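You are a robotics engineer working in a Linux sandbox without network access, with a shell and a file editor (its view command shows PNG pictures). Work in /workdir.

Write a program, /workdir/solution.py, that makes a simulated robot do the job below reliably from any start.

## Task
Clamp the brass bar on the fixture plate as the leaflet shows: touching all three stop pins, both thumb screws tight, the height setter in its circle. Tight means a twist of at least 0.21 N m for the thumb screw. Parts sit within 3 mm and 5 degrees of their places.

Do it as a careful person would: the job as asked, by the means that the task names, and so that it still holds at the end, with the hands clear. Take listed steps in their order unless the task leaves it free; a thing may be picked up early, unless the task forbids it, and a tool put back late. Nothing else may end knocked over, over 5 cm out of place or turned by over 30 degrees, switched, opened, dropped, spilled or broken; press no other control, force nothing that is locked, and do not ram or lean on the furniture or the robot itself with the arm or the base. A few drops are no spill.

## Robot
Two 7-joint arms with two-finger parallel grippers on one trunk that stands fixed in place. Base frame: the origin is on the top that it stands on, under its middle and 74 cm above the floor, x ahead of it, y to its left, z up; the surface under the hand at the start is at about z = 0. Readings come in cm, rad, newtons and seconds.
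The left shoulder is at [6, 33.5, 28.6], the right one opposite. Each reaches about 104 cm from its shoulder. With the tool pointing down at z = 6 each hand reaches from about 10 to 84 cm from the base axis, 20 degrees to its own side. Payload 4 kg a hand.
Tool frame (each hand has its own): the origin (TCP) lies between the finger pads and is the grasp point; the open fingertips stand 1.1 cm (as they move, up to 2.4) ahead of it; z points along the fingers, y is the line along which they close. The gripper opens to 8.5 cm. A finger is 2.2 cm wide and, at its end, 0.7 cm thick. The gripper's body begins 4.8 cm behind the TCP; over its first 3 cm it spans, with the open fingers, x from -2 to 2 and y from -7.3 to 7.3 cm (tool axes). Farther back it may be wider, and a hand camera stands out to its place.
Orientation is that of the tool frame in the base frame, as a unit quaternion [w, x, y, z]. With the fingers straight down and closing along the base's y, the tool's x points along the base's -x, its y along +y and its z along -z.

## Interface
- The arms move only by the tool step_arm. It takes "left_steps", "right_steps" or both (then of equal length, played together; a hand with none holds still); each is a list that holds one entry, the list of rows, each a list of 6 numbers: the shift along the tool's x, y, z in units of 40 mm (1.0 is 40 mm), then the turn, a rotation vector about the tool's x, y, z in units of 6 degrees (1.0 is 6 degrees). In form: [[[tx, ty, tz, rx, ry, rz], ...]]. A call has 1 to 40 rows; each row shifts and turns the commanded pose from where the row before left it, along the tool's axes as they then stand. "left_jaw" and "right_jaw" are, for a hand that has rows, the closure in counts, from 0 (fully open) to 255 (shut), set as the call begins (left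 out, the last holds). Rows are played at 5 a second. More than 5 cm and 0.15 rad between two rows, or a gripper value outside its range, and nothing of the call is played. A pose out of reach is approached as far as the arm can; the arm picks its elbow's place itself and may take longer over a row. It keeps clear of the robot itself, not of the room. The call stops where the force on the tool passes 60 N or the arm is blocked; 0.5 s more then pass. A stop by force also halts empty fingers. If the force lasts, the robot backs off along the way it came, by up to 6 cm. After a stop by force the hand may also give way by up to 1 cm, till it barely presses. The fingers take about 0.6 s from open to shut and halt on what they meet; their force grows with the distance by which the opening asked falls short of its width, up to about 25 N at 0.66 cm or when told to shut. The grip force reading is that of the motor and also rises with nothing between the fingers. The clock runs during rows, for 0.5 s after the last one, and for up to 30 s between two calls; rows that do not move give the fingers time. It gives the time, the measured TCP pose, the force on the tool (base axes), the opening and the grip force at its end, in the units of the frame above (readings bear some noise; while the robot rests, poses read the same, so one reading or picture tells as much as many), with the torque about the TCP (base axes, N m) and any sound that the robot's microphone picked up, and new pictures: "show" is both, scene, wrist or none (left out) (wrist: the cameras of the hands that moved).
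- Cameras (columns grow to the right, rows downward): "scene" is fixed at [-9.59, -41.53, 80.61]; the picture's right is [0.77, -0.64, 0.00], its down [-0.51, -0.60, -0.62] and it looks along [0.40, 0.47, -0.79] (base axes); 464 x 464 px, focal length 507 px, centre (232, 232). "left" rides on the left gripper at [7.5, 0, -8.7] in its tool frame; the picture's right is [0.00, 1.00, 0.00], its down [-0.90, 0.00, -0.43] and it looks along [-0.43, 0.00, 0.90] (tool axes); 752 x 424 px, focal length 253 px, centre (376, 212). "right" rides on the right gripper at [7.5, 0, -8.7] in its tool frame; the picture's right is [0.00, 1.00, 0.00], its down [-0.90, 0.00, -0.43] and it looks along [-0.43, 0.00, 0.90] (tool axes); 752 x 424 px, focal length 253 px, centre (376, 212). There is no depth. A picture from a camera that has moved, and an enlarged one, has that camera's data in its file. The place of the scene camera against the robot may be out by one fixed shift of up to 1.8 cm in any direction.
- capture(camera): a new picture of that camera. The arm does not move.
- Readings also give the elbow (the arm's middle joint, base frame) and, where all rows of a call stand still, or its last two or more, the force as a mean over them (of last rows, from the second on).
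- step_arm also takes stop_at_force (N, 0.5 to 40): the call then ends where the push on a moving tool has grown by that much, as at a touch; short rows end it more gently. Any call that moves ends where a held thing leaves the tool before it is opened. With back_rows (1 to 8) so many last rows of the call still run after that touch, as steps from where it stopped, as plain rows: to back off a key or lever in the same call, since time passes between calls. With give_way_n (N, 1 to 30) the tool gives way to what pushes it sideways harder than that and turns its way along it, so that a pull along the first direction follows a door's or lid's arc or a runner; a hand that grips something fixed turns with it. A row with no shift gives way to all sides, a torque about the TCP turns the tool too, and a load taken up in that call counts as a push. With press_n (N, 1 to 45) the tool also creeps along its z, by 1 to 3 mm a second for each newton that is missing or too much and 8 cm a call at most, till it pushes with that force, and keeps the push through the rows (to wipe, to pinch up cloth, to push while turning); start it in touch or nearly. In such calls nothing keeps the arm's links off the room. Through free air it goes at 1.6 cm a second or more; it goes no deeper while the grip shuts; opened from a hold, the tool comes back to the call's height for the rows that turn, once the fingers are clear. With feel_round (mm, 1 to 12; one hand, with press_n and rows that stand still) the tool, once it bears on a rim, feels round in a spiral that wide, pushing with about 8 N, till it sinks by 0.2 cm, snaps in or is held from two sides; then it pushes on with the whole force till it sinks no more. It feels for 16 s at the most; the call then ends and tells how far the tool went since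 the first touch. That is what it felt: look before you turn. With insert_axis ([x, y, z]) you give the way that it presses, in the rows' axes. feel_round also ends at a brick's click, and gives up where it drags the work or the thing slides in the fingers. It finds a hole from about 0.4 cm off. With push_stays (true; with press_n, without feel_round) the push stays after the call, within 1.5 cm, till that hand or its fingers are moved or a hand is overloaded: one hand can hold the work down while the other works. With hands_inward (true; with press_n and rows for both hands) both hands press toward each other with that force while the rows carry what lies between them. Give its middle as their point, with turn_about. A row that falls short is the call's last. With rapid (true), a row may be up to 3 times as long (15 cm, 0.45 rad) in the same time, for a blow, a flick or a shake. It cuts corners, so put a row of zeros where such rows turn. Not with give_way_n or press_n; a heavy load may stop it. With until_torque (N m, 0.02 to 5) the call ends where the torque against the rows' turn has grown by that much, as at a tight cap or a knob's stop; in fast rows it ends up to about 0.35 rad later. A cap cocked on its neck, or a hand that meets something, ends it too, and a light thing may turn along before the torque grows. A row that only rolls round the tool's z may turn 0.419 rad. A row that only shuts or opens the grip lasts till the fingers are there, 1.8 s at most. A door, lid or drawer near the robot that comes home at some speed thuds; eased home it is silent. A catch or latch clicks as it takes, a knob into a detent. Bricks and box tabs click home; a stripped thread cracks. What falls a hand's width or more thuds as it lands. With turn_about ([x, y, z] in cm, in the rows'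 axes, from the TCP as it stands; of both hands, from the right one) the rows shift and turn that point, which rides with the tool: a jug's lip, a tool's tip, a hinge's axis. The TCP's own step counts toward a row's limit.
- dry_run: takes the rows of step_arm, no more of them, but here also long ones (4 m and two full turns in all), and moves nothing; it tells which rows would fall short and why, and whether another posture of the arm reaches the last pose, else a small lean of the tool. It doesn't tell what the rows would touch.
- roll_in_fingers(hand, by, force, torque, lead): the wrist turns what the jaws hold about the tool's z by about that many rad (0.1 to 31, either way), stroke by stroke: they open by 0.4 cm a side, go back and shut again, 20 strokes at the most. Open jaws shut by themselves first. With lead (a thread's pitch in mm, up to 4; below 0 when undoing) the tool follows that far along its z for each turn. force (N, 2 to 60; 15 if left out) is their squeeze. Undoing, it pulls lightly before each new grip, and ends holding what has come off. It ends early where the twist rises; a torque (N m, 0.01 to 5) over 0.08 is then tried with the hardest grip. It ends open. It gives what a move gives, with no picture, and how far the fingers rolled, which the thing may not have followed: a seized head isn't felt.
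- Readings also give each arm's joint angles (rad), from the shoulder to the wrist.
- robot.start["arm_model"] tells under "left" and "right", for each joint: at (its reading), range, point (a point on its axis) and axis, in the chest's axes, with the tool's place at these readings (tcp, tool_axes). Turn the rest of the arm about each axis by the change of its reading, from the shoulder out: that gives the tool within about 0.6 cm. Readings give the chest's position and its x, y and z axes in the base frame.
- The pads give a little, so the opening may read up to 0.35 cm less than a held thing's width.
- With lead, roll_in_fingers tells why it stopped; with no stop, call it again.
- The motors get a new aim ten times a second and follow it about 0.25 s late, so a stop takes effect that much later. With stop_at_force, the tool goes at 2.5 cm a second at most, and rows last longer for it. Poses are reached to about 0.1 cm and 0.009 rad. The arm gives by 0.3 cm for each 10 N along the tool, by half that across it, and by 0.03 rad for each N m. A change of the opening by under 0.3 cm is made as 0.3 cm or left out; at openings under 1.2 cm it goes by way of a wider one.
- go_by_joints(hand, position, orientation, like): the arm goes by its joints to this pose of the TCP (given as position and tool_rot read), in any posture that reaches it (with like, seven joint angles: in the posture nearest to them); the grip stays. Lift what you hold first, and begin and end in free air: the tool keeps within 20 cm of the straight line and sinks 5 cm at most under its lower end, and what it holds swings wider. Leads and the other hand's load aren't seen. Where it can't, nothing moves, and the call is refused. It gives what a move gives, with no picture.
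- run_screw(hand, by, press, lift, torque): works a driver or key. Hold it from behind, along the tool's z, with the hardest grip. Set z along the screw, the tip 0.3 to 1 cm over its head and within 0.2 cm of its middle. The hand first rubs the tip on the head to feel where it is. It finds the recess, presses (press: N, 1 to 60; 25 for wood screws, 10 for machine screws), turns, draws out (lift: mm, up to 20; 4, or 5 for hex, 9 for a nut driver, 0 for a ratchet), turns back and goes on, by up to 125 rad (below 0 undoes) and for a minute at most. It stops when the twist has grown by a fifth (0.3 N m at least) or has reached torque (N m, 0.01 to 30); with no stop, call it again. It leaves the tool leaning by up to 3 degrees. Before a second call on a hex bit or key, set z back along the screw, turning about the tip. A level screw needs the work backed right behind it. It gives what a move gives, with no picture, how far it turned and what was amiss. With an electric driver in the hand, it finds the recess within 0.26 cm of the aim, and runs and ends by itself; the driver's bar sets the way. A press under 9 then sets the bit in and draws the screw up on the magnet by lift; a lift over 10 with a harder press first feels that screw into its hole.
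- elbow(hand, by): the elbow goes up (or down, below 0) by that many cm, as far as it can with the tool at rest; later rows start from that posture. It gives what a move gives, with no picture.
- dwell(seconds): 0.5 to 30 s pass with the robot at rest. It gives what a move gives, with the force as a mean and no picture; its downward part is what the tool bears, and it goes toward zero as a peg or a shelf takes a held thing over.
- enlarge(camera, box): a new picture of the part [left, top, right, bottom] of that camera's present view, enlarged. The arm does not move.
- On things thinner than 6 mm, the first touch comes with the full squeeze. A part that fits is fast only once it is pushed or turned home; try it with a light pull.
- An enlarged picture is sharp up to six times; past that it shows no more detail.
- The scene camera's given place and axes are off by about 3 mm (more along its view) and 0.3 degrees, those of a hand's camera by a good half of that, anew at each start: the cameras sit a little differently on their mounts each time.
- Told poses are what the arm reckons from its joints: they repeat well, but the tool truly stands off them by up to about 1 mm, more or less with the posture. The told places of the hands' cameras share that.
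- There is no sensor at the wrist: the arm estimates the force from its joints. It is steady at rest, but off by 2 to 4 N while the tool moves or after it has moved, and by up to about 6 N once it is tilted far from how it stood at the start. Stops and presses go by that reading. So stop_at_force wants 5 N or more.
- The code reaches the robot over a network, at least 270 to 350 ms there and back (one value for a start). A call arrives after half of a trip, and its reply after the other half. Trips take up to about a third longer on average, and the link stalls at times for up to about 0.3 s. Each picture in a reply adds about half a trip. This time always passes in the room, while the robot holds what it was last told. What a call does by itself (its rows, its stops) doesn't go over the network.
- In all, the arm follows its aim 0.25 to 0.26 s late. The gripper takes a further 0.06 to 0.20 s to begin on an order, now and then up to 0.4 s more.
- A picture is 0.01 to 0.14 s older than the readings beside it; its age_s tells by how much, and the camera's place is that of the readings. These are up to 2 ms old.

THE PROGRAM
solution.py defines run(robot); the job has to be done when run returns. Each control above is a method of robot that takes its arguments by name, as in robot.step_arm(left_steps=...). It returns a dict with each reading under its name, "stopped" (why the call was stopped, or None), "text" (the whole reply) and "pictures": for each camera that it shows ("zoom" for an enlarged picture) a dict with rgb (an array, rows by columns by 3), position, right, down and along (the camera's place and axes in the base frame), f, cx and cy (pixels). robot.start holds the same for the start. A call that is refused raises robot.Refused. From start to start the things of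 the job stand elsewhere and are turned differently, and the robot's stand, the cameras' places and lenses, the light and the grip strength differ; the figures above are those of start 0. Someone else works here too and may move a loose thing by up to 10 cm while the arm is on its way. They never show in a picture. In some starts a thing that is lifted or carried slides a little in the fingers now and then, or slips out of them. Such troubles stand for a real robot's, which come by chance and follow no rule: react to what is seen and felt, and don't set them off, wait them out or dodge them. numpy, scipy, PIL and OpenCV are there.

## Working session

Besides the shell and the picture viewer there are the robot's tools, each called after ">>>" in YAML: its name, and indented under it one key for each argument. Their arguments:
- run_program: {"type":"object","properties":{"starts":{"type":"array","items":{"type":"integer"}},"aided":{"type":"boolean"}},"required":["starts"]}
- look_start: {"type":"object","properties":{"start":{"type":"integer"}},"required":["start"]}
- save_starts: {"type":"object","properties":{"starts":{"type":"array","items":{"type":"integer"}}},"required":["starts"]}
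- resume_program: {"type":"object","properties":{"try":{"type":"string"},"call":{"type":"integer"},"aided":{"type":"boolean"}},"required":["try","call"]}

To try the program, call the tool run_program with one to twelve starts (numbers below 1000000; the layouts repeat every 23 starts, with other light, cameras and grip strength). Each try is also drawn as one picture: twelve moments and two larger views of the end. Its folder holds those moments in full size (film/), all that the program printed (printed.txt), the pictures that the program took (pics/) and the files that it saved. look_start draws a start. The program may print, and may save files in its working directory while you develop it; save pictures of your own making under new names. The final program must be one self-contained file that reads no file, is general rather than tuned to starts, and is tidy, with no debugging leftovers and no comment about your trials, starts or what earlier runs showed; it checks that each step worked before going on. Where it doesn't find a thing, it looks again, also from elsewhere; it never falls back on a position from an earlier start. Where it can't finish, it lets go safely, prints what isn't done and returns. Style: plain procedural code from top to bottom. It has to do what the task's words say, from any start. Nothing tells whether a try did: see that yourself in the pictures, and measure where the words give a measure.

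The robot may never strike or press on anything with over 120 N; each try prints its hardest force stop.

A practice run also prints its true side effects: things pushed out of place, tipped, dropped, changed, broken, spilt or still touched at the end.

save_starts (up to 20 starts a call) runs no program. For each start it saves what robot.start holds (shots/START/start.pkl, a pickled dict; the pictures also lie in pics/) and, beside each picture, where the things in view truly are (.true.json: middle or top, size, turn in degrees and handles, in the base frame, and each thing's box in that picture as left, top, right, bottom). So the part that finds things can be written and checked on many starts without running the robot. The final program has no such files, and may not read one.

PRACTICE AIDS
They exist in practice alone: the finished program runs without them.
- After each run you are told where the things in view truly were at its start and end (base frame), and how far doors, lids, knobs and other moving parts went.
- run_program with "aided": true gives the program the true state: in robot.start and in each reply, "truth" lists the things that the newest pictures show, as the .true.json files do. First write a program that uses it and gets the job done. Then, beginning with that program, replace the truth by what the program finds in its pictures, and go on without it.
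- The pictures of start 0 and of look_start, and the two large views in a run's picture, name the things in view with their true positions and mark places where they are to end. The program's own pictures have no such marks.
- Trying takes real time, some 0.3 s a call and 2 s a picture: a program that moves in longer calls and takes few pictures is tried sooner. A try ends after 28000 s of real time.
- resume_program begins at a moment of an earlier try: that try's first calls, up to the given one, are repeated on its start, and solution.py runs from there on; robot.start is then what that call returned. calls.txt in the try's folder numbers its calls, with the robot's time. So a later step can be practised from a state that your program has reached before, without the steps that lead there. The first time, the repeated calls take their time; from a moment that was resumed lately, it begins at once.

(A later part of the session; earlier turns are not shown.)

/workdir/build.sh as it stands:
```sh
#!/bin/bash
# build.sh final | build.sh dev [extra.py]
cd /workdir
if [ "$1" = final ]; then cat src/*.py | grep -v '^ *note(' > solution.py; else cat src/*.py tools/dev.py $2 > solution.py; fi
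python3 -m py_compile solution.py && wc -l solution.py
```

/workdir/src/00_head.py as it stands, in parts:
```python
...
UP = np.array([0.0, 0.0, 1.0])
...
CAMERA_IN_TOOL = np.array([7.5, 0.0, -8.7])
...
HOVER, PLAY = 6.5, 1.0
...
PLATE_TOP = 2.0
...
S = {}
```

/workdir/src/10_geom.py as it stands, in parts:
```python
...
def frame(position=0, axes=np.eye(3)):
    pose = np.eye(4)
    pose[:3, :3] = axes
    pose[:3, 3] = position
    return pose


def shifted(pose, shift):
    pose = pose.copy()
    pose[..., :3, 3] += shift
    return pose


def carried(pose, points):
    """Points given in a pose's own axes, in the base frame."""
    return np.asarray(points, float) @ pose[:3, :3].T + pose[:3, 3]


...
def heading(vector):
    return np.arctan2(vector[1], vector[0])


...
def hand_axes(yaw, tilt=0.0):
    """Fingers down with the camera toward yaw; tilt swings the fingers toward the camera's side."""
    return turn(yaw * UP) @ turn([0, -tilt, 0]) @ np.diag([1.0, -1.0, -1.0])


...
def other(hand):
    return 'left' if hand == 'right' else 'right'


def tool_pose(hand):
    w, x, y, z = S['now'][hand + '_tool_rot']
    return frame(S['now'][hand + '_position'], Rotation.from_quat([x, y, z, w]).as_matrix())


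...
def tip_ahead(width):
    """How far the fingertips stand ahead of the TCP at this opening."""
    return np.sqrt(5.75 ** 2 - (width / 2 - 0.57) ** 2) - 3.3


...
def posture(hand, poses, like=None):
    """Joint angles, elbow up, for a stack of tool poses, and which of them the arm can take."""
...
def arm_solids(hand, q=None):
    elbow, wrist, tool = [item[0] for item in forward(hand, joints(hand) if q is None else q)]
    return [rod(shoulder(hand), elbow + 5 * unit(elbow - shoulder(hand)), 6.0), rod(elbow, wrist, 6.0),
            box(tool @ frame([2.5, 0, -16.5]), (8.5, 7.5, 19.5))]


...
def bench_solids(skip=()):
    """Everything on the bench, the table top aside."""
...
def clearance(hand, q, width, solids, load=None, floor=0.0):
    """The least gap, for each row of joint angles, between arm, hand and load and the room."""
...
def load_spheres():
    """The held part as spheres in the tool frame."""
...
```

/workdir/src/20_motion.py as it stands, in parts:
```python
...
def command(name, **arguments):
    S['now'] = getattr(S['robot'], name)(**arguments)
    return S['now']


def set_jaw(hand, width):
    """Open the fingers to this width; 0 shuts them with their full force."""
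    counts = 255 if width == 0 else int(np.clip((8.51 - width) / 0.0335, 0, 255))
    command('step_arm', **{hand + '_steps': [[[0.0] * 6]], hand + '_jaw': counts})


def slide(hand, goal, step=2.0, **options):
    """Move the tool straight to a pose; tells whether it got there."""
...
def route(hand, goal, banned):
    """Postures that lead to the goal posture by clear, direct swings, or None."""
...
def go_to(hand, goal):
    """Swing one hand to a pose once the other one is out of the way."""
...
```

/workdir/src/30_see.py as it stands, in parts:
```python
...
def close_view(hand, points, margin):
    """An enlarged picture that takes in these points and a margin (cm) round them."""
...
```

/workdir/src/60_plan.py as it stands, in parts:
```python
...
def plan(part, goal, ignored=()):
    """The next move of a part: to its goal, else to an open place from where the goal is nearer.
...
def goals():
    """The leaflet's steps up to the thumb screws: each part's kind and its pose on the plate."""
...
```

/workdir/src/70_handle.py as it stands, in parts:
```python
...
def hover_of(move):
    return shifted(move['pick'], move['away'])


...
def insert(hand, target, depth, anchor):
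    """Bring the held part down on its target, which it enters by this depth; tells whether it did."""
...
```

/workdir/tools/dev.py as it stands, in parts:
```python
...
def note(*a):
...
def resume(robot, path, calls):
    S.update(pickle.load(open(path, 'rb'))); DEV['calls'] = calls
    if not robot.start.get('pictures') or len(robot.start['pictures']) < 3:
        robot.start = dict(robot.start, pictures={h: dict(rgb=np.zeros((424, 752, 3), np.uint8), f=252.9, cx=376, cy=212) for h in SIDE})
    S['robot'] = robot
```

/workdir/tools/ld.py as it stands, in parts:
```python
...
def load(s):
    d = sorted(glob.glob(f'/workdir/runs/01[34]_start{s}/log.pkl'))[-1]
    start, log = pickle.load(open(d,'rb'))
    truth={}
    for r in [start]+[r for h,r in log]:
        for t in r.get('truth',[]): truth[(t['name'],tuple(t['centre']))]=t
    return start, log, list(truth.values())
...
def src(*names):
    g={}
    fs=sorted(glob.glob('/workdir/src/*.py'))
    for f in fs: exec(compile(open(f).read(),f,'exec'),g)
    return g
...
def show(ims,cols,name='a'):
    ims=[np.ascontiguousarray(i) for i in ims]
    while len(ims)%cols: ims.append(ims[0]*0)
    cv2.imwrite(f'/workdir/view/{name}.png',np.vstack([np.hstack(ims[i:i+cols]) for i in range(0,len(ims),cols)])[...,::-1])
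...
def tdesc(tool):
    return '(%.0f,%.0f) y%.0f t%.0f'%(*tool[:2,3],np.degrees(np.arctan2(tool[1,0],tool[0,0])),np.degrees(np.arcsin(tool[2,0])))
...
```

```bash
cd /workdir && ls runs/015_start0 runs/015_start16 | head -60; cut -c1-230 runs/015_start0/log.txt | grep -v tries
```

```text
runs/015_start0:
S_104.pkl
S_121.pkl
S_138.pkl
S_155.pkl
S_173.pkl
S_190.pkl
S_212.pkl
S_229.pkl
S_246.pkl
S_277.pkl
S_32.pkl
S_345.pkl
S_50.pkl
S_69.pkl
calls.txt
film
film.png
log.txt
looks.pkl
pics
printed.txt
solution.py

runs/015_start16:
S_102.pkl
S_121.pkl
S_138.pkl
S_156.pkl
S_32.pkl
S_51.pkl
S_68.pkl
S_85.pkl
calls.txt
film
film.png
log.txt
looks.pkl
pics
printed.txt
solution.py
  32   94.9 step button
  36  143.4 inspect button (40.94,9.94,1.10 t0 y0) kept (40.88,9.97,1.10 t0 y0) 0.55 best (40.88,9.97,1.10 t0 y-0) 0.54 TRUE [40.9, 9.9, 1.1] t0 y30
  36  143.4 move button left (40.88,9.97,3.75 t180 y30) (27.34,7.19,4.58 t180 y-0) True False
  39  151.2 take button True 1.60 [0.06 -0.01 -0.01]
  42  155.4 aim button [-0.02 -0.04 0.04] [-0.11 1.08 0.00] 0.60 TRUE [27.3, 7.1, 8.4] t0 y0
  42  155.4 shift plate [-0.03 0.06 0.00] 0.47
  44  159.0 aim button [0.01 -0.00 -0.00] [-0.00 0.97 0.00] 0.46 TRUE [27.3, 7.2, 3.9] t1 y0
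  44  159.0 shift plate [-0.08 0.05 0.00] 0.42
  47  164.4 lower -0.03 [1.60 -0.90 2.10] 1.60
  50  167.8 shift plate [-0.04 0.04 0.00] 0.59
  50  167.8 seated button [0.11 0.00 0.17] 0.00 0.37 TRUE [27.3, 7.2, 1.9] t0 y0
  50  167.8 step button
  55  182.7 inspect button (18.91,21.36,1.10 t0 y0) kept (18.86,21.38,1.10 t0 y0) 0.61 best (18.86,21.38,1.10 t0 y-0) 0.60 TRUE [18.8, 21.4, 1.1] t0 y131
  55  182.7 move button right (18.86,21.38,3.75 t180 y15) (24.74,7.18,4.58 t180 y-15) True False
  58  190.3 take button True 1.60 [-0.04 0.00 -0.11]
  61  194.9 aim button [-0.02 0.11 0.07] [0.03 -0.66 0.00] 0.55 TRUE [24.8, 7.1, 8.6] t0 y101
  61  194.9 shift plate [-0.08 -0.03 -0.00] 0.63
  63  198.4 aim button [-0.01 0.00 0.02] [0.08 -0.92 0.00] 0.49 TRUE [24.7, 7.2, 3.8] t1 y101
  63  198.4 shift plate [-0.04 -0.07 -0.00] 0.62
  66  203.9 lower -0.09 [-1.80 0.90 0.90] 1.60
  69  207.4 shift plate [-0.10 -0.04 -0.00] 0.64
  69  207.4 seated button [0.08 -0.04 0.12] 0.00 0.45 TRUE [24.7, 7.2, 1.9] t0 y102
  69  207.4 step button
  72  222.1 inspect button (35.87,4.41,0.80 t90 y178) kept (35.76,4.53,0.80 t90 y179) 0.28 best (35.83,4.53,0.75 t76 y179) 0.47 TRUE [35.8, 4.4, 0.7] t75 y79
  77  239.5 inspect button (35.83,4.53,0.75 t76 y179) kept (36.07,4.36,0.75 t76 y179) 0.44 best (36.07,4.36,0.75 t76 y179) 0.43 TRUE [35.8, 4.4, 0.7] t75 y79
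  77  239.5 move button left (37.40,4.34,2.92 t150 y179) (39.46,9.72,2.91 t134 y75) False False
  80  247.2 take button True 1.56 [0.09 -0.00 -0.08]
  85  266.8 lower 0.20 [0.30 2.50 5.90] 1.56
  90  277.7 inspect button (39.00,8.00,1.10 t0 y-105) kept (38.98,7.92,1.10 t0 y-105) 0.53 best (38.98,7.92,1.10 t0 y-0) 0.52 TRUE [38.9, 8.0, 1.1] t0 y-50
  90  277.7 move button left (38.98,7.92,3.75 t180 y75) (26.07,0.49,4.58 t180 y60) True False
  93  285.7 take button True 1.56 [0.04 -0.05 0.04]
  96  290.1 aim button [-0.05 -0.05 0.02] [0.02 0.97 -0.00] 0.56 TRUE [26.0, 0.6, 8.4] t0 y-65
  96  290.1 shift plate [-0.04 -0.03 0.00] 0.53
  98  293.4 aim button [0.01 0.00 0.00] [-0.02 1.09 0.00] 0.52 TRUE [26.1, 0.6, 3.9] t1 y-65
  98  293.4 shift plate [-0.04 -0.05 0.00] 0.60
 101  299.1 lower -0.04 [0.60 -0.60 0.30] 1.56
 104  302.4 shift plate [-0.02 -0.08 0.00] 0.60
 104  302.4 seated button [0.04 0.07 0.15] 0.00 0.37 TRUE [26.0, 0.5, 1.9] t0 y-65
 104  302.4 step pin
 107  307.1 inspect pin (36.03,14.64,1.80 t0 y0) kept (35.96,14.56,1.80 t0 y0) 0.41 best (35.96,14.56,1.80 t0 y-0) 0.40 TRUE [35.9, 14.6, 1.8] t0 y34
 107  307.1 move pin left (35.96,14.56,5.05 t180 y60) (29.17,7.00,5.58 t180 y0) True False
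 110  315.1 take pin True 1.22 [-0.02 0.01 -0.09]
 113  320.7 aim pin [-0.05 -0.02 0.03] [-0.73 -1.79 -0.03] 0.48 TRUE [29.2, 7.0, 9.0] t1 y-26
 113  320.7 shift plate [-0.04 0.00 0.00] 0.49
 115  324.0 aim pin [-0.00 -0.01 0.03] [-0.08 1.37 -0.01] 0.45 TRUE [29.2, 7.0, 4.5] t2 y-26
 115  324.0 shift plate [-0.06 0.04 0.00] 0.41
 118  329.7 lower -0.12 [-1.00 -1.70 1.50] 1.22
 121  333.2 shift plate [-0.02 0.02 0.00] 0.58
 121  333.2 seated pin [0.10 0.00 0.14] 0.00 0.44 TRUE [29.1, 7.0, 2.3] t0 y-26
 121  333.2 step pin
 124  337.6 inspect pin (40.08,16.96,1.80 t0 y0) kept (39.99,16.96,1.80 t0 y0) 0.47 best (40.00,16.96,1.80 t0 y0) 0.46 TRUE [40.0, 16.9, 1.8] t0 y1
 124  337.6 move pin left (39.99,16.96,5.05 t180 y0) (29.19,1.00,5.58 t180 y15) True False
 127  345.3 take pin True 1.22 [-0.02 -0.00 0.03]
 130  351.0 aim pin [-0.05 -0.06 0.03] [0.06 -0.89 0.00] 0.49 TRUE [29.2, 1.0, 8.8] t1 y16
 130  351.0 shift plate [-0.07 0.04 0.00] 0.47
 132  354.3 aim pin [-0.01 -0.00 0.02] [0.19 0.18 0.01] 0.53 TRUE [29.1, 1.0, 4.5] t1 y16
 132  354.3 shift plate [-0.05 0.08 0.00] 0.53
 135  360.0 lower -0.03 [1.00 -3.40 0.20] 1.22
 138  363.4 shift plate [-0.06 0.03 0.00] 0.57
 138  363.4 seated pin [0.10 0.01 0.21] 0.00 0.42 TRUE [29.1, 1.0, 2.3] t0 y17
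 138  363.4 step pin
 141  367.1 inspect pin (16.05,7.35,1.80 t0 y0) kept (15.94,7.34,1.80 t0 y0) 0.32 best (15.94,7.35,1.80 t0 y-0) 0.35 TRUE [15.9, 7.4, 1.8] t0 y129
 141  367.1 move pin left (15.94,7.34,5.05 t180 y15) (24.54,9.61,5.58 t180 y90) True False
 144  374.6 take pin True 1.22 [-0.03 -0.02 0.03]
 147  380.9 aim pin [-0.00 -0.04 0.00] [0.46 -1.37 0.01] 0.55 TRUE [24.5, 9.8, 8.7] t0 y-156
 147  380.9 shift plate [0.06 -0.07 0.00] 0.55
 149  384.2 aim pin [0.00 0.00 0.00] [-0.04 0.37 -0.00] 0.53 TRUE [24.5, 9.6, 4.5] t1 y-156
 149  384.2 shift plate [0.04 -0.09 0.00] 0.58
 152  389.9 lower -0.01 [0.20 0.40 1.00] 1.22
 155  393.4 shift plate [0.07 -0.13 0.00] 0.57
 155  393.4 seated pin [-0.01 0.09 0.17] 0.00 0.38 TRUE [24.5, 9.6, 2.3] t0 y-156
 155  393.4 step post
 159  410.4 inspect post (35.91,0.53,2.10 t0 y-0) kept (35.81,0.42,2.10 t0 y-0) 0.34 best (35.81,0.42,2.10 t0 y-0) 0.37 TRUE [35.8, 0.5, 2.1] t0 y142
 159  410.4 move post right (35.81,0.42,4.54 t180 y-0) (26.01,14.99,5.37 t180 y-0) True False
 162  418.1 take post True 1.79 [0.02 -0.03 0.05]
 165  422.6 aim post [-0.04 0.09 0.03] [0.61 -2.01 0.02] 0.42 TRUE [25.9, 15.0, 9.4] t1 y142
 165  422.6 shift plate [-0.02 -0.03 -0.00] 0.65
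 167  426.1 aim post [-0.01 0.00 0.03] [0.37 0.85 0.01] 0.44 TRUE [26.1, 15.0, 4.9] t2 y142
 167  426.1 shift plate [-0.03 -0.03 -0.00] 0.61
 170  431.5 lower -0.04 [-1.50 2.60 1.90] 1.75
 173  434.9 shift plate [-0.00 -0.07 -0.00] 0.64
 173  434.9 seated post [0.07 -0.04 -0.02] 0.00 0.52 TRUE [26.0, 15.0, 2.9] t0 y143
 173  434.9 step post
 176  441.9 inspect post (32.28,18.60,2.10 t0 y-0) kept (32.31,18.65,2.10 t0 y-0) 0.42 best (32.31,18.65,2.10 t0 y-0) 0.41 TRUE [32.2, 18.6, 2.1] t0 y-118
 176  441.9 move post right (32.31,18.65,4.54 t180 y75) (26.10,-7.01,5.37 t180 y105) True False
 179  449.8 take post True 1.79 [0.06 -0.03 0.05]
 182  455.5 aim post [-0.05 0.09 0.03] [0.85 -2.18 0.04] 0.43 TRUE [26.0, -7.1, 9.4] t2 y-88
 182  455.5 shift plate [0.04 0.05 0.00] 0.72
 184  459.0 aim post [-0.01 0.02 0.03] [-0.02 0.26 0.00] 0.46 TRUE [26.0, -7.0, 4.8] t2 y-88
 184  459.0 shift plate [-0.01 0.07 -0.00] 0.67
 187  462.0   stopped step_arm stopped in row 4 (right hand): the force on the tool changed by as much as was asked; the commanded pose now l
 187  463.8 lower 0.84 [1.30 1.60 -1.40] 1.75
 190  467.3 shift plate [0.03 0.06 0.00] 0.66
 190  467.3 seated post [-0.04 0.09 0.20] 0.00 0.50 TRUE [26.0, -7.0, 2.9] t0 y-86
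 190  467.3 step bar
 195  485.9 inspect bar (22.33,-18.05,0.60 t0 y83) kept (22.36,-18.32,0.60 t0 y83) 0.51 best (22.36,-18.32,0.60 t0 y83) 0.51 TRUE [22.3, -18.2, 0.6] t0 y-97
 195  485.9 move bar left (22.36,-18.32,2.37 t180 y83) (26.06,3.99,5.40 t180 y90) True False
 198  493.5 take bar True 5.02 [0.02 -0.02 0.09]
 201  498.5 aim bar [0.12 -0.04 -0.12] [-0.04 -0.32 0.04] 0.52 TRUE [25.9, 4.1, 10.0] t0 y-90
 201  498.5 shift plate [0.01 -0.00 0.00] 0.56
 203  502.4 aim bar [0.02 -0.00 -0.08] [0.03 -0.23 -0.02] 0.54 TRUE [25.9, 3.9, 4.2] t0 y-90
 203  502.4 shift plate [0.02 -0.01 0.00] 0.53
 205  504.1   stopped step_arm stopped in row 6 (left hand): the force on the tool changed by as much as was asked; the commanded pose now li
 205  506.2 lower 0.19 [1.80 1.10 -2.70] 5.02
 207  511.0 push [0.90 0.07 -0.07] [-6.40 -0.20 1.20] 6.19
 208  513.1 drag [0.92 0.40 -0.04] [-6.30 -4.30 -0.10] 6.23
 212  518.1 shift plate [0.02 -0.02 0.00] 0.52
 212  518.1 seated bar [0.08 -0.06 0.00] 0.20 0.60 TRUE [26.1, 4.0, 3.6] t0 y-90
 212  518.1 step strap
 215  533.8 inspect strap (38.21,-18.41,0.60 t0 y22) kept (38.41,-18.49,0.60 t0 y23) 0.39 best (38.42,-18.48,0.60 t0 y23) 0.39 TRUE [38.2, -18.5, 0.6] t0 y23
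 215  533.8 move strap left (38.96,-18.25,2.67 t180 y-157) (26.09,-4.31,6.90 t180 y90) True False
 218  541.5 take strap True 2.39 [-0.05 0.12 0.06]
 221  557.6 aim strap [-0.05 -0.04 -0.03] [-0.02 1.04 0.03] 0.33 TRUE [26.0, -3.7, 11.3] t0 y-90
 221  557.6 shift plate [0.07 -0.08 0.00] 0.52
 223  561.2 aim strap [-0.01 -0.00 -0.01] [-0.00 -0.58 0.03] 0.34 TRUE [26.0, -3.7, 6.3] t1 y-90
 223  561.2 shift plate [0.00 0.00 0.00] 0.00
 226  566.3 lower 0.03 [1.50 -1.60 0.50] 2.39
 229  569.8 shift plate [0.07 -0.06 0.00] 0.53
 229  569.8 seated strap [-0.08 -0.13 0.00] 0.10 0.39 TRUE [26.0, -3.8, 4.8] t0 y-90
 229  569.8 step strap
 232  574.4 inspect strap (12.52,1.15,0.60 t0 y44) kept (12.48,0.99,0.60 t0 y44) 0.36 best (12.48,0.99,0.60 t0 y44) 0.36 TRUE [12.5, 1.1, 0.6] t0 y44
 232  574.4 move strap left (13.77,2.24,2.67 t180 y44) (26.02,13.49,6.90 t180 y90) True False
 235  582.0 take strap True 2.39 [-0.07 -0.02 0.06]
 238  586.8 aim strap [-0.10 -0.04 -0.01] [-0.04 0.24 -0.13] 0.30 TRUE [26.0, 11.9, 11.3] t0 y90
 238  586.8 shift plate [0.01 0.01 0.00] 0.62
 240  590.4 aim strap [-0.01 0.02 -0.02] [-0.03 -0.05 -0.14] 0.32 TRUE [26.0, 11.9, 6.4] t0 y90
 240  590.4 shift plate [0.02 -0.02 0.00] 0.73
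 243  596.4 lower -0.01 [0.60 -0.80 -0.30] 2.39
 246  599.8 shift plate [-0.01 -0.10 0.00] 0.53
 246  599.8 seated strap [-0.06 0.16 0.00] 0.20 0.45 TRUE [25.9, 11.9, 4.8] t0 y90
 246  599.8 step screw
 250  616.9 inspect screw (37.44,-6.33,1.55 t90 y145) kept (37.45,-6.13,1.55 t90 y146) 0.19 best (37.58,-5.95,1.55 t90 y142) 0.24 TRUE [37.6, -6.1, 1.6] t90 y140
 250  616.9 move screw right (39.47,-7.42,2.72 t180 y142) (34.00,-18.00,2.72 t180 y135) False False
 253  625.5 take screw True 3.12 [-0.02 0.01 0.04]
 257  633.0   stopped step_arm stopped in row 8 (right hand): the force on the tool changed by as much as was asked; the commanded pose now l
 257  635.9 lower 0.05 [-0.10 1.40 1.50] 3.12
 262  644.7 inspect screw (32.30,-16.30,1.55 t90 y135) kept (32.29,-16.41,1.55 t90 y136) 0.17 best (32.21,-16.50,1.55 t90 y136) 0.14 TRUE [32.2, -16.5, 1.6] t90 y-135
 262  644.7 move screw right (34.70,-18.78,2.87 t140 y136) (25.42,-2.47,8.26 t130 y120) True False
 265  652.8 take screw True 3.08 [0.02 -0.03 -0.01]
 269  664.0 aim screw [-0.01 0.00 0.01] [0.16 0.03 -0.19] 0.38 TRUE [26.1, -3.6, 11.4] t0 y128
 269  664.0 shift strap [0.01 0.11 -0.00] 0.26
 271  666.4 aim screw [-0.01 0.06 0.01] [-0.22 0.05 0.27] 0.39 TRUE [26.1, -3.6, 9.1] t0 y128
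 271  666.4 shift strap [-0.09 0.04 -0.00] 0.23
 274  673.0 lower 0.09 [2.20 2.90 2.80] 3.08
 277  676.3 shift plate [-0.07 0.16 -0.00] 0.65
 277  676.3 seated screw [0.03 -0.05 0.04] 0.00 0.24 TRUE [26.0, -3.6, 5.0] t0 y129
 277  676.3 step screw
 282  691.9 inspect screw (8.45,-9.81,1.55 t90 y72) kept (8.50,-9.68,1.55 t90 y72) 0.15 best (8.50,-9.68,1.55 t90 y72) 0.15 TRUE [8.3, -9.8, 1.6] t90 y72
 282  691.9 move screw left (7.87,-11.65,2.92 t165 y-108) (34.24,-17.76,2.92 t165 y-135) False False
 285  700.3 take screw True 3.08 [0.05 0.04 0.01]
 289  712.2 lower 0.01 [0.20 1.00 1.30] 3.08
 295  730.5 inspect screw (35.70,-16.30,1.55 t90 y45) kept (35.39,-16.36,1.55 t90 y44) 0.10 best (35.07,-16.07,1.55 t90 y45) 0.14 TRUE [35.0, -16.1, 1.6] t90 y135
 298  735.6 inspect screw (35.07,-16.07,1.55 t90 y45) kept (35.14,-16.05,1.55 t90 y45) 0.19 best (35.26,-16.15,1.55 t90 y40) 0.18 TRUE [35.0, -16.1, 1.6] t90 y135
 301  740.6 inspect screw (35.14,-16.05,1.55 t90 y45) kept (35.07,-16.09,1.55 t90 y45) 0.19 best (34.97,-15.95,1.55 t90 y47) 0.15 TRUE [35.0, -16.1, 1.6] t90 y135
 304  745.8 inspect screw (35.07,-16.09,1.55 t90 y45) kept (35.14,-16.04,1.55 t90 y45) 0.20 best (35.26,-16.14,1.55 t90 y40) 0.19 TRUE [35.0, -16.1, 1.6] t90 y135
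 307  750.7 inspect screw (35.14,-16.04,1.55 t90 y45) kept (35.08,-16.07,1.55 t90 y45) 0.17 best (34.97,-15.94,1.55 t90 y47) 0.15 TRUE [35.0, -16.1, 1.6] t90 y135
 310  755.8 inspect screw (35.08,-16.07,1.55 t90 y45) kept (35.14,-16.04,1.55 t90 y45) 0.22 best (35.26,-16.14,1.55 t90 y40) 0.20 TRUE [35.0, -16.1, 1.6] t90 y135
 313  761.0 inspect screw (35.14,-16.04,1.55 t90 y45) kept (35.08,-16.08,1.55 t90 y45) 0.16 best (34.95,-15.94,1.55 t90 y48) 0.13 TRUE [35.0, -16.1, 1.6] t90 y135
 316  766.2 inspect screw (35.08,-16.08,1.55 t90 y45) kept (35.14,-16.04,1.55 t90 y45) 0.19 best (35.27,-16.15,1.55 t90 y39) 0.17 TRUE [35.0, -16.1, 1.6] t90 y135
 319  771.3 inspect screw (35.14,-16.04,1.55 t90 y45) kept (35.08,-16.08,1.55 t90 y45) 0.17 best (34.93,-15.91,1.55 t90 y48) 0.13 TRUE [35.0, -16.1, 1.6] t90 y135
 322  776.6 inspect screw (35.08,-16.08,1.55 t90 y45) kept (35.16,-16.03,1.55 t90 y45) 0.20 best (35.26,-16.11,1.55 t90 y40) 0.19 TRUE [35.0, -16.1, 1.6] t90 y135
 325  781.7 inspect screw (35.16,-16.03,1.55 t90 y45) kept (35.08,-16.06,1.55 t90 y45) 0.17 best (34.95,-15.92,1.55 t90 y48) 0.14 TRUE [35.0, -16.1, 1.6] t90 y135
 328  787.1 inspect screw (35.08,-16.06,1.55 t90 y45) kept (35.16,-16.05,1.55 t90 y45) 0.20 best (35.30,-16.16,1.55 t90 y39) 0.19 TRUE [35.0, -16.1, 1.6] t90 y135
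 331  792.3 inspect screw (35.16,-16.05,1.55 t90 y45) kept (35.11,-16.07,1.55 t90 y45) 0.15 best (34.96,-15.92,1.55 t90 y48) 0.13 TRUE [35.0, -16.1, 1.6] t90 y135
 331  792.3 move screw left (32.73,-18.47,2.87 t140 y45) (25.37,10.44,8.26 t130 y-120) True False
 334  800.6 take screw True 3.08 [-0.06 0.07 0.07]
 337  813.2 aim screw [0.04 -0.04 0.01] [0.25 1.00 -0.30] 0.41 TRUE [26.0, 11.6, 11.3] t0 y-98
 337  813.2 shift strap [-0.02 0.00 0.00] 0.44
 339  815.7 aim screw [-0.12 0.00 0.08] [0.01 -1.90 -0.01] 0.45 TRUE [26.0, 11.6, 9.1] t1 y-98
 339  815.7 shift strap [-0.01 -0.01 0.00] 0.41
 342  819.7   stopped step_arm stopped in row 8 (left hand): the force on the tool changed by as much as was asked; the commanded pose now li
 342  822.4 lower 0.22 [1.50 0.80 -2.40] 3.08
 345  825.8 shift plate [0.02 0.01 0.00] 0.63
 345  825.8 seated screw [0.02 0.02 0.16] 0.00 0.26 TRUE [26.0, 11.6, 5.0] t0 y-100
 345  825.8 step setter
 348  834.3 inspect setter (8.58,-21.73,1.00 t0 y-0) kept (8.53,-21.85,1.00 t0 y-0) 0.25 best (8.52,-21.85,1.00 t0 y0) 0.25 TRUE [8.5, -21.8, 1.0] t0 y27
 348  834.3 move setter left (8.86,-21.76,3.41 t165 y15) (34.17,-17.70,3.41 t165 y60) False False
 351  842.1 take setter True 2.55 [0.03 -0.14 -0.01]
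 355  852.3 lower 0.02 [1.70 0.00 0.00] 2.55
 360  859.5 inspect setter (34.00,-18.00,1.00 t0 y-120) kept (33.90,-17.97,1.00 t0 y-120) 0.26 best (33.90,-17.97,1.00 t0 y-0) 0.25 TRUE [33.8, -17.9, 1.0] t0 y71
 360  859.5 move setter left (33.90,-17.97,3.20 t180 y60) (26.06,3.99,7.43 t180 y90) True False
 363  867.2 take setter True 2.55 [-0.03 0.01 0.02]
 367  873.9 aim setter [-0.06 -0.04 -0.03] [-0.04 -2.50 -0.00] 0.39 TRUE [25.9, 4.1, 11.7] t0 y101
 367  873.9 shift plate [0.06 -0.10 0.00] 0.59
 369  877.9 aim setter [0.02 -0.00 -0.03] [-0.05 -0.63 -0.00] 0.41 TRUE [26.1, 4.0, 5.9] t2 y101
 369  877.9 shift plate [0.00 0.00 0.00] 0.00
 371  879.8   stopped step_arm stopped in row 7 (left hand): the force on the tool changed by as much as was asked; the commanded pose now li
 371  882.4 lower 0.10 [0.60 -0.40 0.30] 2.55
 374  885.8 shift plate [0.04 -0.18 0.00] 0.62
 374  885.8 seated setter [-0.03 0.15 0.00] 0.00 0.30 TRUE [26.0, 4.1, 5.2] t0 y101
cpu 56
```

```bash
cd /workdir && cut -c1-230 runs/015_start16/log.txt | grep -v tries | tail -42
```

```text
 124  317.0 move pin right (22.90,17.69,5.05 t180 y-0) (29.54,4.71,5.56 t180 y-90) True False
 127  324.4 take pin True 1.20 [-0.00 0.07 0.00]
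 130  331.6 aim pin [-0.04 -0.02 0.04] [-0.87 -2.81 -0.06] 0.41 TRUE [29.5, 4.7, 8.8] t2 y-160
 130  331.6 shift plate [0.01 -0.03 -0.00] 0.56
 132  335.0 aim pin [-0.00 -0.02 0.04] [-0.48 0.71 -0.03] 0.41 TRUE [29.4, 4.6, 4.6] t3 y-160
 132  335.0 shift plate [0.02 -0.02 -0.00] 0.65
 135  340.6 lower -0.05 [0.10 0.70 -0.80] 1.20
 138  344.2 shift plate [0.03 0.01 -0.00] 0.62
 138  344.2 seated pin [0.00 -0.10 0.02] 0.00 0.52 TRUE [29.5, 4.6, 2.3] t0 y-160
 138  344.2 step post
 142  360.0 inspect post (43.74,29.50,2.10 t0 y0) kept (43.78,29.47,2.10 t0 y0) 0.39 best (43.78,29.47,2.10 t0 y-0) 0.38 TRUE [43.7, 29.5, 2.1] t0 y-95
 142  360.0 move post left (43.78,29.47,4.54 t180 y0) (31.03,10.09,5.35 t180 y-0) True False
 145  367.9 take post True 1.80 [0.01 -0.00 0.03]
 148  373.2 aim post [0.00 0.01 0.04] [0.37 -1.56 0.01] 0.37 TRUE [31.0, 10.1, 9.4] t0 y-95
 148  373.2 shift plate [-0.05 -0.07 -0.00] 0.69
 150  376.6 aim post [-0.01 -0.01 0.04] [0.10 0.06 0.00] 0.36 TRUE [30.9, 10.0, 4.9] t2 y-95
 150  376.6 shift plate [-0.01 -0.07 -0.00] 0.68
 153  382.2 lower -0.07 [-0.80 2.80 3.40] 1.80
 156  385.6 shift plate [0.00 -0.08 -0.00] 0.70
 156  385.6 seated post [0.06 0.00 0.06] 0.00 0.53 TRUE [31.0, 10.0, 2.9] t0 y-95
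 156  385.6 step post
 160  399.6 inspect post (42.87,-11.95,0.90 t90 y180) kept (42.79,-12.02,0.90 t90 y177) 0.29 best (42.79,-12.02,0.90 t90 y177) 0.34 TRUE [42.8, -12.1, 0.9] t90 y-93
 160  399.6 move post right (42.99,-12.03,2.69 t180 y177) (15.00,6.00,2.69 t180 y135) False False
 163  407.2 take post True 1.77 [-0.05 0.04 0.05]
 167  421.0 lower -0.00 [-0.40 0.00 1.60] 1.77
 172  432.2 inspect post (14.86,6.14,0.90 t90 y135) kept (15.10,6.08,0.90 t90 y135) 0.36 best (15.10,6.07,0.90 t90 y135) 0.36 TRUE [15.0, 6.0, 0.9] t90 y-135
 172  432.2 move post right (15.77,5.41,2.91 t150 y-45) (16.01,4.26,3.04 t120 y120) False False
 175  440.0 take post True 1.77 [0.04 -0.02 0.10]
Traceback (most recent call last):
  File "solution.py", line 1553, in run
    try: (dev_main if 'dev_main' in globals() else _run)(_Robot(robot))
         ~~~~~~~~~~~~~~~~~~~~~~~~~~~~~~~~~~~~~~~~~~~~~~~^^^^^^^^^^^^^^^
  File "solution.py", line 1506, in run
    if not fit_part(kind, goal):
           ~~~~~~~~^^^^^^^^^^^^
  File "solution.py", line 1489, in fit_part
    recover(hand, part)
    ~~~~~~~^^^^^^^^^^^^
  File "solution.py", line 1464, in recover
    raise RuntimeError('still held')
RuntimeError: still held
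cpu 38
```

```bash
cd /workdir && tail -8 runs/015_start16/calls.txt | cut -c1-300; ls runs/015_start16/pics | tail -5; cat >> tools/ld.py <<'EOF'
def looks(run):
    out={}
    with open(f'/workdir/runs/{run}/looks.pkl','rb') as f:
        while True:
            try: r=pickle.load(f)
            except EOFError: break
            out[r[0]]=r
    return out
def look(g,run,call,L=None):
    """restore S at a capture and give (view, truth)"""
    c,hand,meta,snap,truth=(L or looks(run))[call]
    g['S'].clear(); g['S'].update(pickle.loads(pickle.dumps(snap)))
    f=glob.glob(f'/workdir/runs/{run}/pics/{call:03d}_*.png')[0]
    return g['as_view'](hand,dict(meta,rgb=cv2.imread(f)[...,::-1])),truth
EOF
cat > /tmp/r1.py <<'EOF'
import sys; sys.path.insert(0,'/workdir/tools')
from ld import *
g=src(); g['note']=lambda *a:None; globals().update(g)
v,t=look(g,'015_start16',172)
part=[p for p in S['parts'] if p['kind']=='post' and p['home'] is None][0]
inspect_=None
goal=[x for x in goals() if x[0]=='post'][1][1]
part['pose']=shifted(part['pose'],[.24,-.06,0])
m=plan(part,goal)
print(tdesc(m['pick']),tdesc(m['place']))
h=m['hand']
q0=posture(h,hover_of(m)[None])[0][0]; q1=posture(h,shifted(m['place'],HOVER*UP)[None])[0][0]
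print(q0.round(2),q1.round(2))
S['now'][h+'_joint angles']=q0; S['held']=part; S['grip']=m['grip']; S['now'][h+'_opening']=1.77
print(route(h,q1,[]))
solids=bench_solids()+arm_solids(other(h))
print(clearance(h,np.linspace(q0,q1,15),1.77,solids,load_spheres()).round(1))
EOF
python3 /tmp/r1.py
```

```text
170 431.0 s go_by_joints
171 432.2 s step_arm
172 432.6 s enlarge
173 434.3 s step_arm
174 438.6 s step_arm
175 440.0 s step_arm
176 442.2 s step_arm
177 443.8 s step_arm
185_zoom.png
189_zoom.json
189_zoom.png
203_zoom.json
203_zoom.pngTraceback (most recent call last):
  File "/tmp/r1.py", line 4, in <module>
    v,t=look(g,'015_start16',172)
        ~~~~^^^^^^^^^^^^^^^^^^^^^
  File "/workdir/tools/ld.py", line 76, in look
    f=glob.glob(f'/workdir/runs/{run}/pics/{call:03d}_*.png')[0]
      ~~~~~~~~~~~~~~~~~~~~~~~~~~~~~~~~~~~~~~~~~~~~~~~~~~~~~~~^^^
IndexError: list index out of range
```

```bash
cd /workdir && ls runs/015_start16/pics | grep png | tr '\n' ' '; echo; grep -E 'enlarge|capture' runs/015_start16/calls.txt | awk '{print $1}' | tr '\n' ' '; head -5 runs/015_start16/calls.txt
```

```text
000_left.png 000_right.png 000_scene.png 005_left.png 007_left.png 010_left.png 013_left.png 015_left.png 018_left.png 020_left.png 027_right.png 029_right.png 032_right.png 035_right.png 037_right.png 040_right.png 042_right.png 048_zoom.png 056_zoom.png 058_zoom.png 065_zoom.png 069_zoom.png 076_zoom.png 078_zoom.png 085_zoom.png 089_zoom.png 096_zoom.png 098_zoom.png 105_zoom.png 108_zoom.png 115_zoom.png 117_zoom.png 124_zoom.png 130_zoom.png 137_zoom.png 139_zoom.png 146_zoom.png 149_zoom.png 156_zoom.png 158_zoom.png 165_zoom.png 169_zoom.png 176_zoom.png 178_zoom.png 185_zoom.png 189_zoom.png 203_zoom.png 
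4 6 8 10 12 14 16 20 22 24 26 28 30 32 37 43 45 51 54 60 62 68 71 77 79 85 88 94 96 102 107 113 115 121 124 130 132 138 142 148 150 156 160 172 1 1.6 s step_arm
2 8.6 s go_by_joints
3 10.6 s go_by_joints
4 11.0 s capture
5 13.1 s go_by_joints
```

```bash
cd /workdir && python3 - <<'EOF'
s=open('tools/ld.py').read()
s=s.replace("""    c,hand,meta,snap,truth=(L or looks(run))[call]
""","""    L=L or looks(run); c,hand,meta,snap,truth=L[call]
""").replace("""    f=glob.glob(f'/workdir/runs/{run}/pics/{call:03d}_*.png')[0]
""","""    fs=sorted([x for x in glob.glob(f'/workdir/runs/{run}/pics/*.png') if '/000_' not in x],key=lambda x:int(x.split('/')[-1].split('_')[0]))
    f=fs[len(fs)-len(L)+sorted(L).index(call)]
""")
open('tools/ld.py','w').write(s)
EOF
python3 /tmp/r1.py
```

```text
(16,5) y-45 t-30 (16,4) y120 t60
[ 0.92  0.53  0.    2.18 -1.03  0.61 -0.79] [ 0.54  0.86  0.    2.43  1.47 -1.06  0.17]
None
[  3.    3.   -0.4  -2.3 -16.2 -25.5 -30.  -31.1 -29.4 -24.3 -14.5  -1.3
  -1.1   2.7   3. ]
```

```bash
cd /workdir && cat > /tmp/r2.py <<'EOF'
import sys; sys.path.insert(0,'/workdir/tools')
from ld import *
g=src(); g['note']=lambda *a:None; globals().update(g)
L=looks('015_start0')
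ims=[]
for c in (212,246,345,374):
    v,t=look(g,'015_start0',c,L); ims.append(cv2.resize(v['rgb'][::-1,::-1],(752,424)))
    print(v['rgb'].shape,v['f'])
show(ims,2)
print([x for x in t if 'bar' in x['name'] or 'screw' in x['name']])
EOF
python3 /tmp/r2.py
```

```text
(424, 752, 3) 406.2
(424, 752, 3) 547.1
(424, 752, 3) 482.7
(424, 752, 3) 970.3
[{'name': 'brass bar', 'centre': [26.1, 4.0, 3.6], 'size': [10.0, 5.0, 1.2], 'yaw': -90.0, 'tilt': 0, 'foot_top_z': [3.0, 4.2]}, {'name': 'thumb screw', 'centre': [26.0, -3.6, 5.0], 'size': [3.1, 3.1, 6.1], 'yaw': 129.0, 'tilt': 0, 'foot_top_z': [2.0, 8.1]}, {'name': 'thumb screw', 'centre': [26.0, 11.6, 5.0], 'size': [3.1, 3.1, 6.1], 'yaw': -100.0, 'tilt': 0, 'foot_top_z': [2.0, 8.1]}]
```

View /workdir/view/a.png

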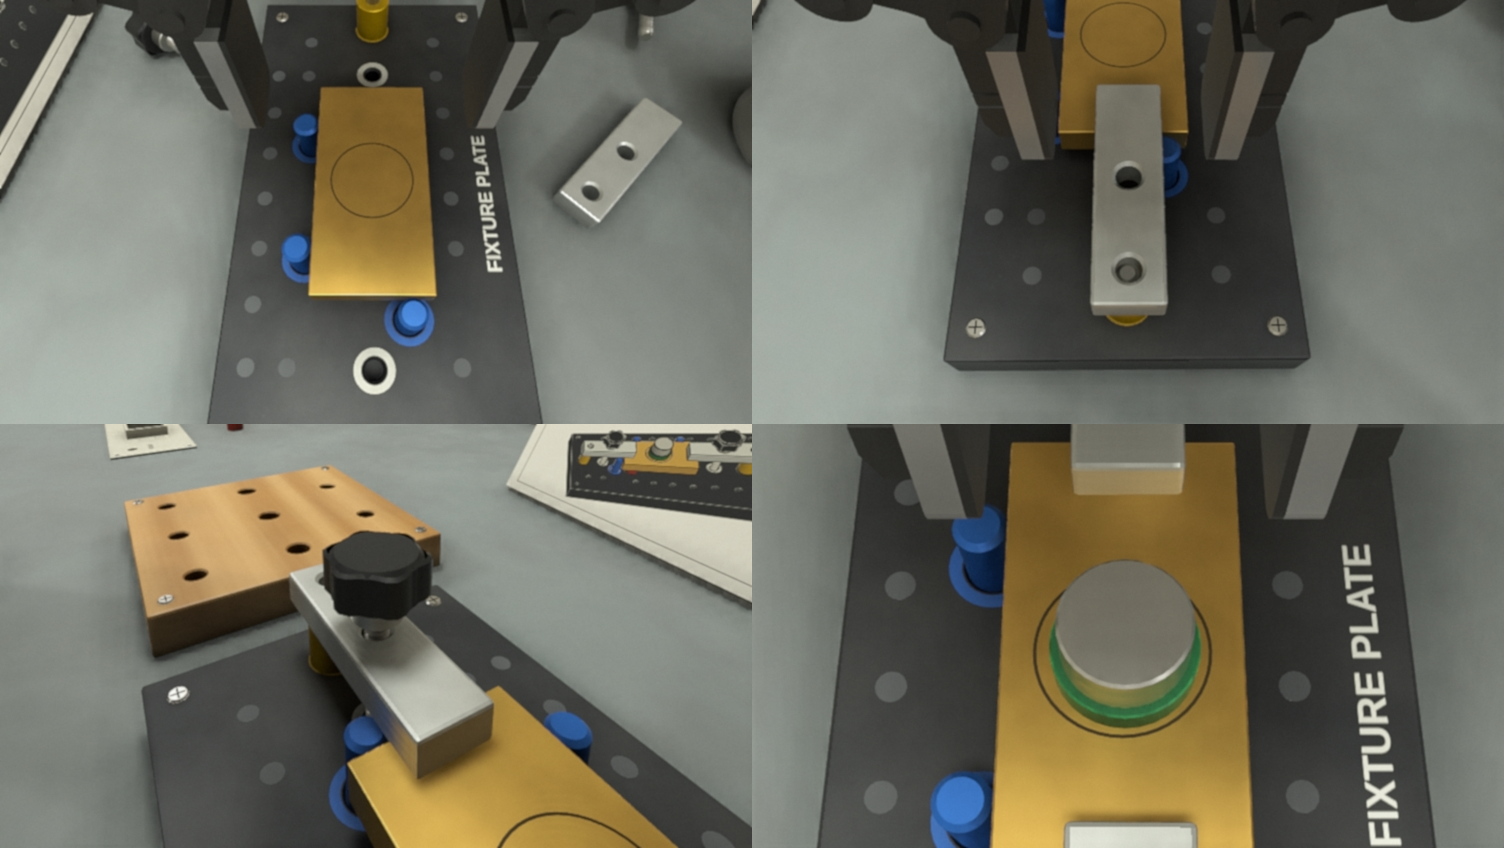

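```bash
cd /workdir && cat > /tmp/x1.py <<'EOF'
def dev_main(robot):
    resume(robot,'/workdir/runs/015_start0/S_345.pkl',345)
    hand='left'
    set_jaw(hand,6)
    P=S['plate']
    for x,y in ((2.5,3),(2.5,-3),(-1.5,5.0)):
        c=carried(P,[x,y,3.2])
        ax=hand_axes(heading(P[:3,0])+(0 if x>0 else 0.0))
        tool=frame(c+16.5*UP-ax@CAMERA_IN_TOOL,ax)
        note('go',go_to(hand,tool))
        close_view(hand,[c],1.0)
    for s in (-1,1):
        c=carried(P,[0,7.6*s,PLATE_TOP/2+6.1])
        ax=hand_axes(heading(P[:3,0]))
        tool=frame(c-1.2*UP+tip_ahead(3.1)*UP,ax)
        note('go',go_to(hand,shifted(tool,HOVER*UP)))
        set_jaw(hand,4.3)
        close_view(hand,[c],3.0)
        slide(hand,tool,0.4,stop_at_force=10)
        for i in range(4):
            r=command('roll_in_fingers',hand=hand,by=15,force=15,torque=0.3,lead=1.25)
            note('roll',tool_pose(hand),r['text'][:1500])
            close_view(hand,[c],3.0)
            if r['stopped']: break
        slide(hand,shifted(tool_pose(hand),HOVER*UP))
        close_view(hand,[c],3.0)
EOF
./build.sh dev /tmp/x1.py
```

```text
1587 solution.py
```

>>> resume_program:
  try: "015_start0"
  call: 345
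  aided: true

```text
start 0: the program ran to its end; ended at 1109 s after 27 calls; force stops 0; side effects: none; picture: runs/016_start0/film.png
truly, at the start (base frame, cm): rest button middle [18.8, 21.4, 1.1], turned 131.0 degrees; stop pin middle [15.9, 7.4, 1.8], turned 129.0 degrees; rest button middle [35.8, 4.4, 0.7], turned 79.0 degrees; stop pin middle [35.9, 14.6, 1.8], turned 34.0 degrees; rest button middle [40.9, 9.9, 1.1], turned 30.0 degrees; stop pin middle [40.0, 16.9, 1.8], turned 1.0 degrees; brass bar middle [22.3, -18.2, 0.6], turned -97.0 degrees; heel post middle [32.2, 18.6, 2.1], turned -118.0 degrees; clamp strap middle [12.5, 1.1, 0.6], turned 44.0 degrees; heel post middle [35.8, 0.5, 2.1], turned 142.0 degrees; clamp strap middle [38.2, -18.5, 0.6], turned 23.0 degrees; height setter middle [8.5, -21.8, 1.0], turned 27.0 degrees; thumb screw middle [37.6, -6.1, 1.6], turned 140.0 degrees; thumb screw middle [8.3, -9.8, 1.6], turned 72.0 degrees; clamping leaflet middle [55.9, 6.6, 13.3], turned -96.0 degrees
truly, at the end (base frame, cm): stop pin middle [24.5, 9.6, 2.3], turned -156.0 degrees; rest button middle [26.0, 0.5, 1.9], turned -65.0 degrees; stop pin middle [29.2, 7.0, 2.3], turned -24.0 degrees; rest button middle [27.3, 7.2, 1.9], turned 0.0 degrees; stop pin middle [29.2, 1.0, 2.3], turned 16.0 degrees; brass bar middle [26.1, 4.0, 3.6], turned -90.0 degrees; heel post middle [26.0, -7.0, 2.9], turned -86.0 degrees; clamp strap middle [26.0, 11.9, 4.8], turned 89.0 degrees; heel post middle [26.0, 15.0, 2.9], turned 143.0 degrees; clamp strap middle [26.0, -3.9, 4.8], turned -90.0 degrees; height setter middle [8.5, -21.8, 1.0], turned 27.0 degrees; thumb screw middle [26.0, -3.6, 4.5], turned 91.0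 degrees; thumb screw middle [26.0, 11.6, 4.5], turned -138.0 degrees; clamping leaflet middle [55.9, 6.6, 13.3], turned -96.0 degrees
```

```bash
cd /workdir && cut -c1-700 runs/016_start0/log.txt | grep -vE '^(left|right)_(joint|elbow|tool_rot)|^right|^chest'; cat > /tmp/r2.py <<'EOF'
import sys; sys.path.insert(0,'/workdir/tools')
from ld import *
g=src(); g['note']=lambda *a:None; globals().update(g)
run=sys.argv[1]
L=looks(run); print(sorted(L))
ims=[]
for c in (map(int,sys.argv[2:]) if len(sys.argv)>2 else sorted(L)):
    v,t=look(g,run,c,L); ims.append(cv2.resize(v['rgb'][::-1,::-1],(564,318),interpolation=cv2.INTER_AREA))
    cv2.putText(ims[-1],str(c),(5,20),0,.7,(255,0,0),2)
show(ims,3)
EOF
python3 /tmp/r2.py 016_start0
```

```text
 347  833.0 go True
 349  835.0 go True
 351  837.5 go True
 353  840.5 go True
 357  909.8 roll (26.10,-3.60,9.03 t179 y-139) time_s: 909.8
left_position: [26.1, -3.6, 9.03]
left_contact_force: [1.3, -0.9, -1.4]
left_mean force: [1.22, -0.79, -1.28]
left_ft_torque: [0.16, 0.14, 0.01]
left_opening: 4.56
left_grip_force: 0.1
fingers rolled: 14.992
strokes: 6
 359  909.8   stopped roll_in_fingers the twist at the wrist rose to the torque asked for
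 359  967.1 roll (26.07,-3.60,8.74 t179 y-164) time_s: 967.1
left_position: [26.07, -3.6, 8.74]
left_contact_force: [0.8, -0.6, -0.7]
left_mean force: [0.77, -0.68, -0.59]
left_ft_torque: [0.19, 0.15, -0.06]
left_opening: 4.6
left_grip_force: 0.0
fingers rolled: 10.751
strokes: 6
stopped: the twist at the wrist rose to the torque asked for
 363  977.4 go True
 367 1047.0 roll (26.07,11.66,8.99 t179 y-139) time_s: 1047.0
left_position: [26.07, 11.66, 8.99]
left_contact_force: [1.7, -0.2, -0.8]
left_mean force: [1.65, -0.25, -0.69]
left_ft_torque: [0.05, 0.23, 0.02]
left_opening: 4.64
left_grip_force: 0.0
fingers rolled: 14.992
strokes: 6
 369 1047.0   stopped roll_in_fingers the twist at the wrist rose to the torque asked for
 369 1105.6 roll (25.99,11.63,8.78 t179 y-154) time_s: 1105.6
left_position: [25.99, 11.63, 8.78]
left_contact_force: [1.7, -0.4, -0.2]
left_mean force: [1.84, -0.17, -0.04]
left_ft_torque: [0.06, 0.27, -0.01]
left_opening: 4.52
left_grip_force: 0.0
fingers rolled: 10.297
strokes: 6
stopped: the twist at the wrist rose to the torque asked for
cpu 1
[348, 350, 352, 355, 358, 360, 362, 365, 368, 370, 372]
```

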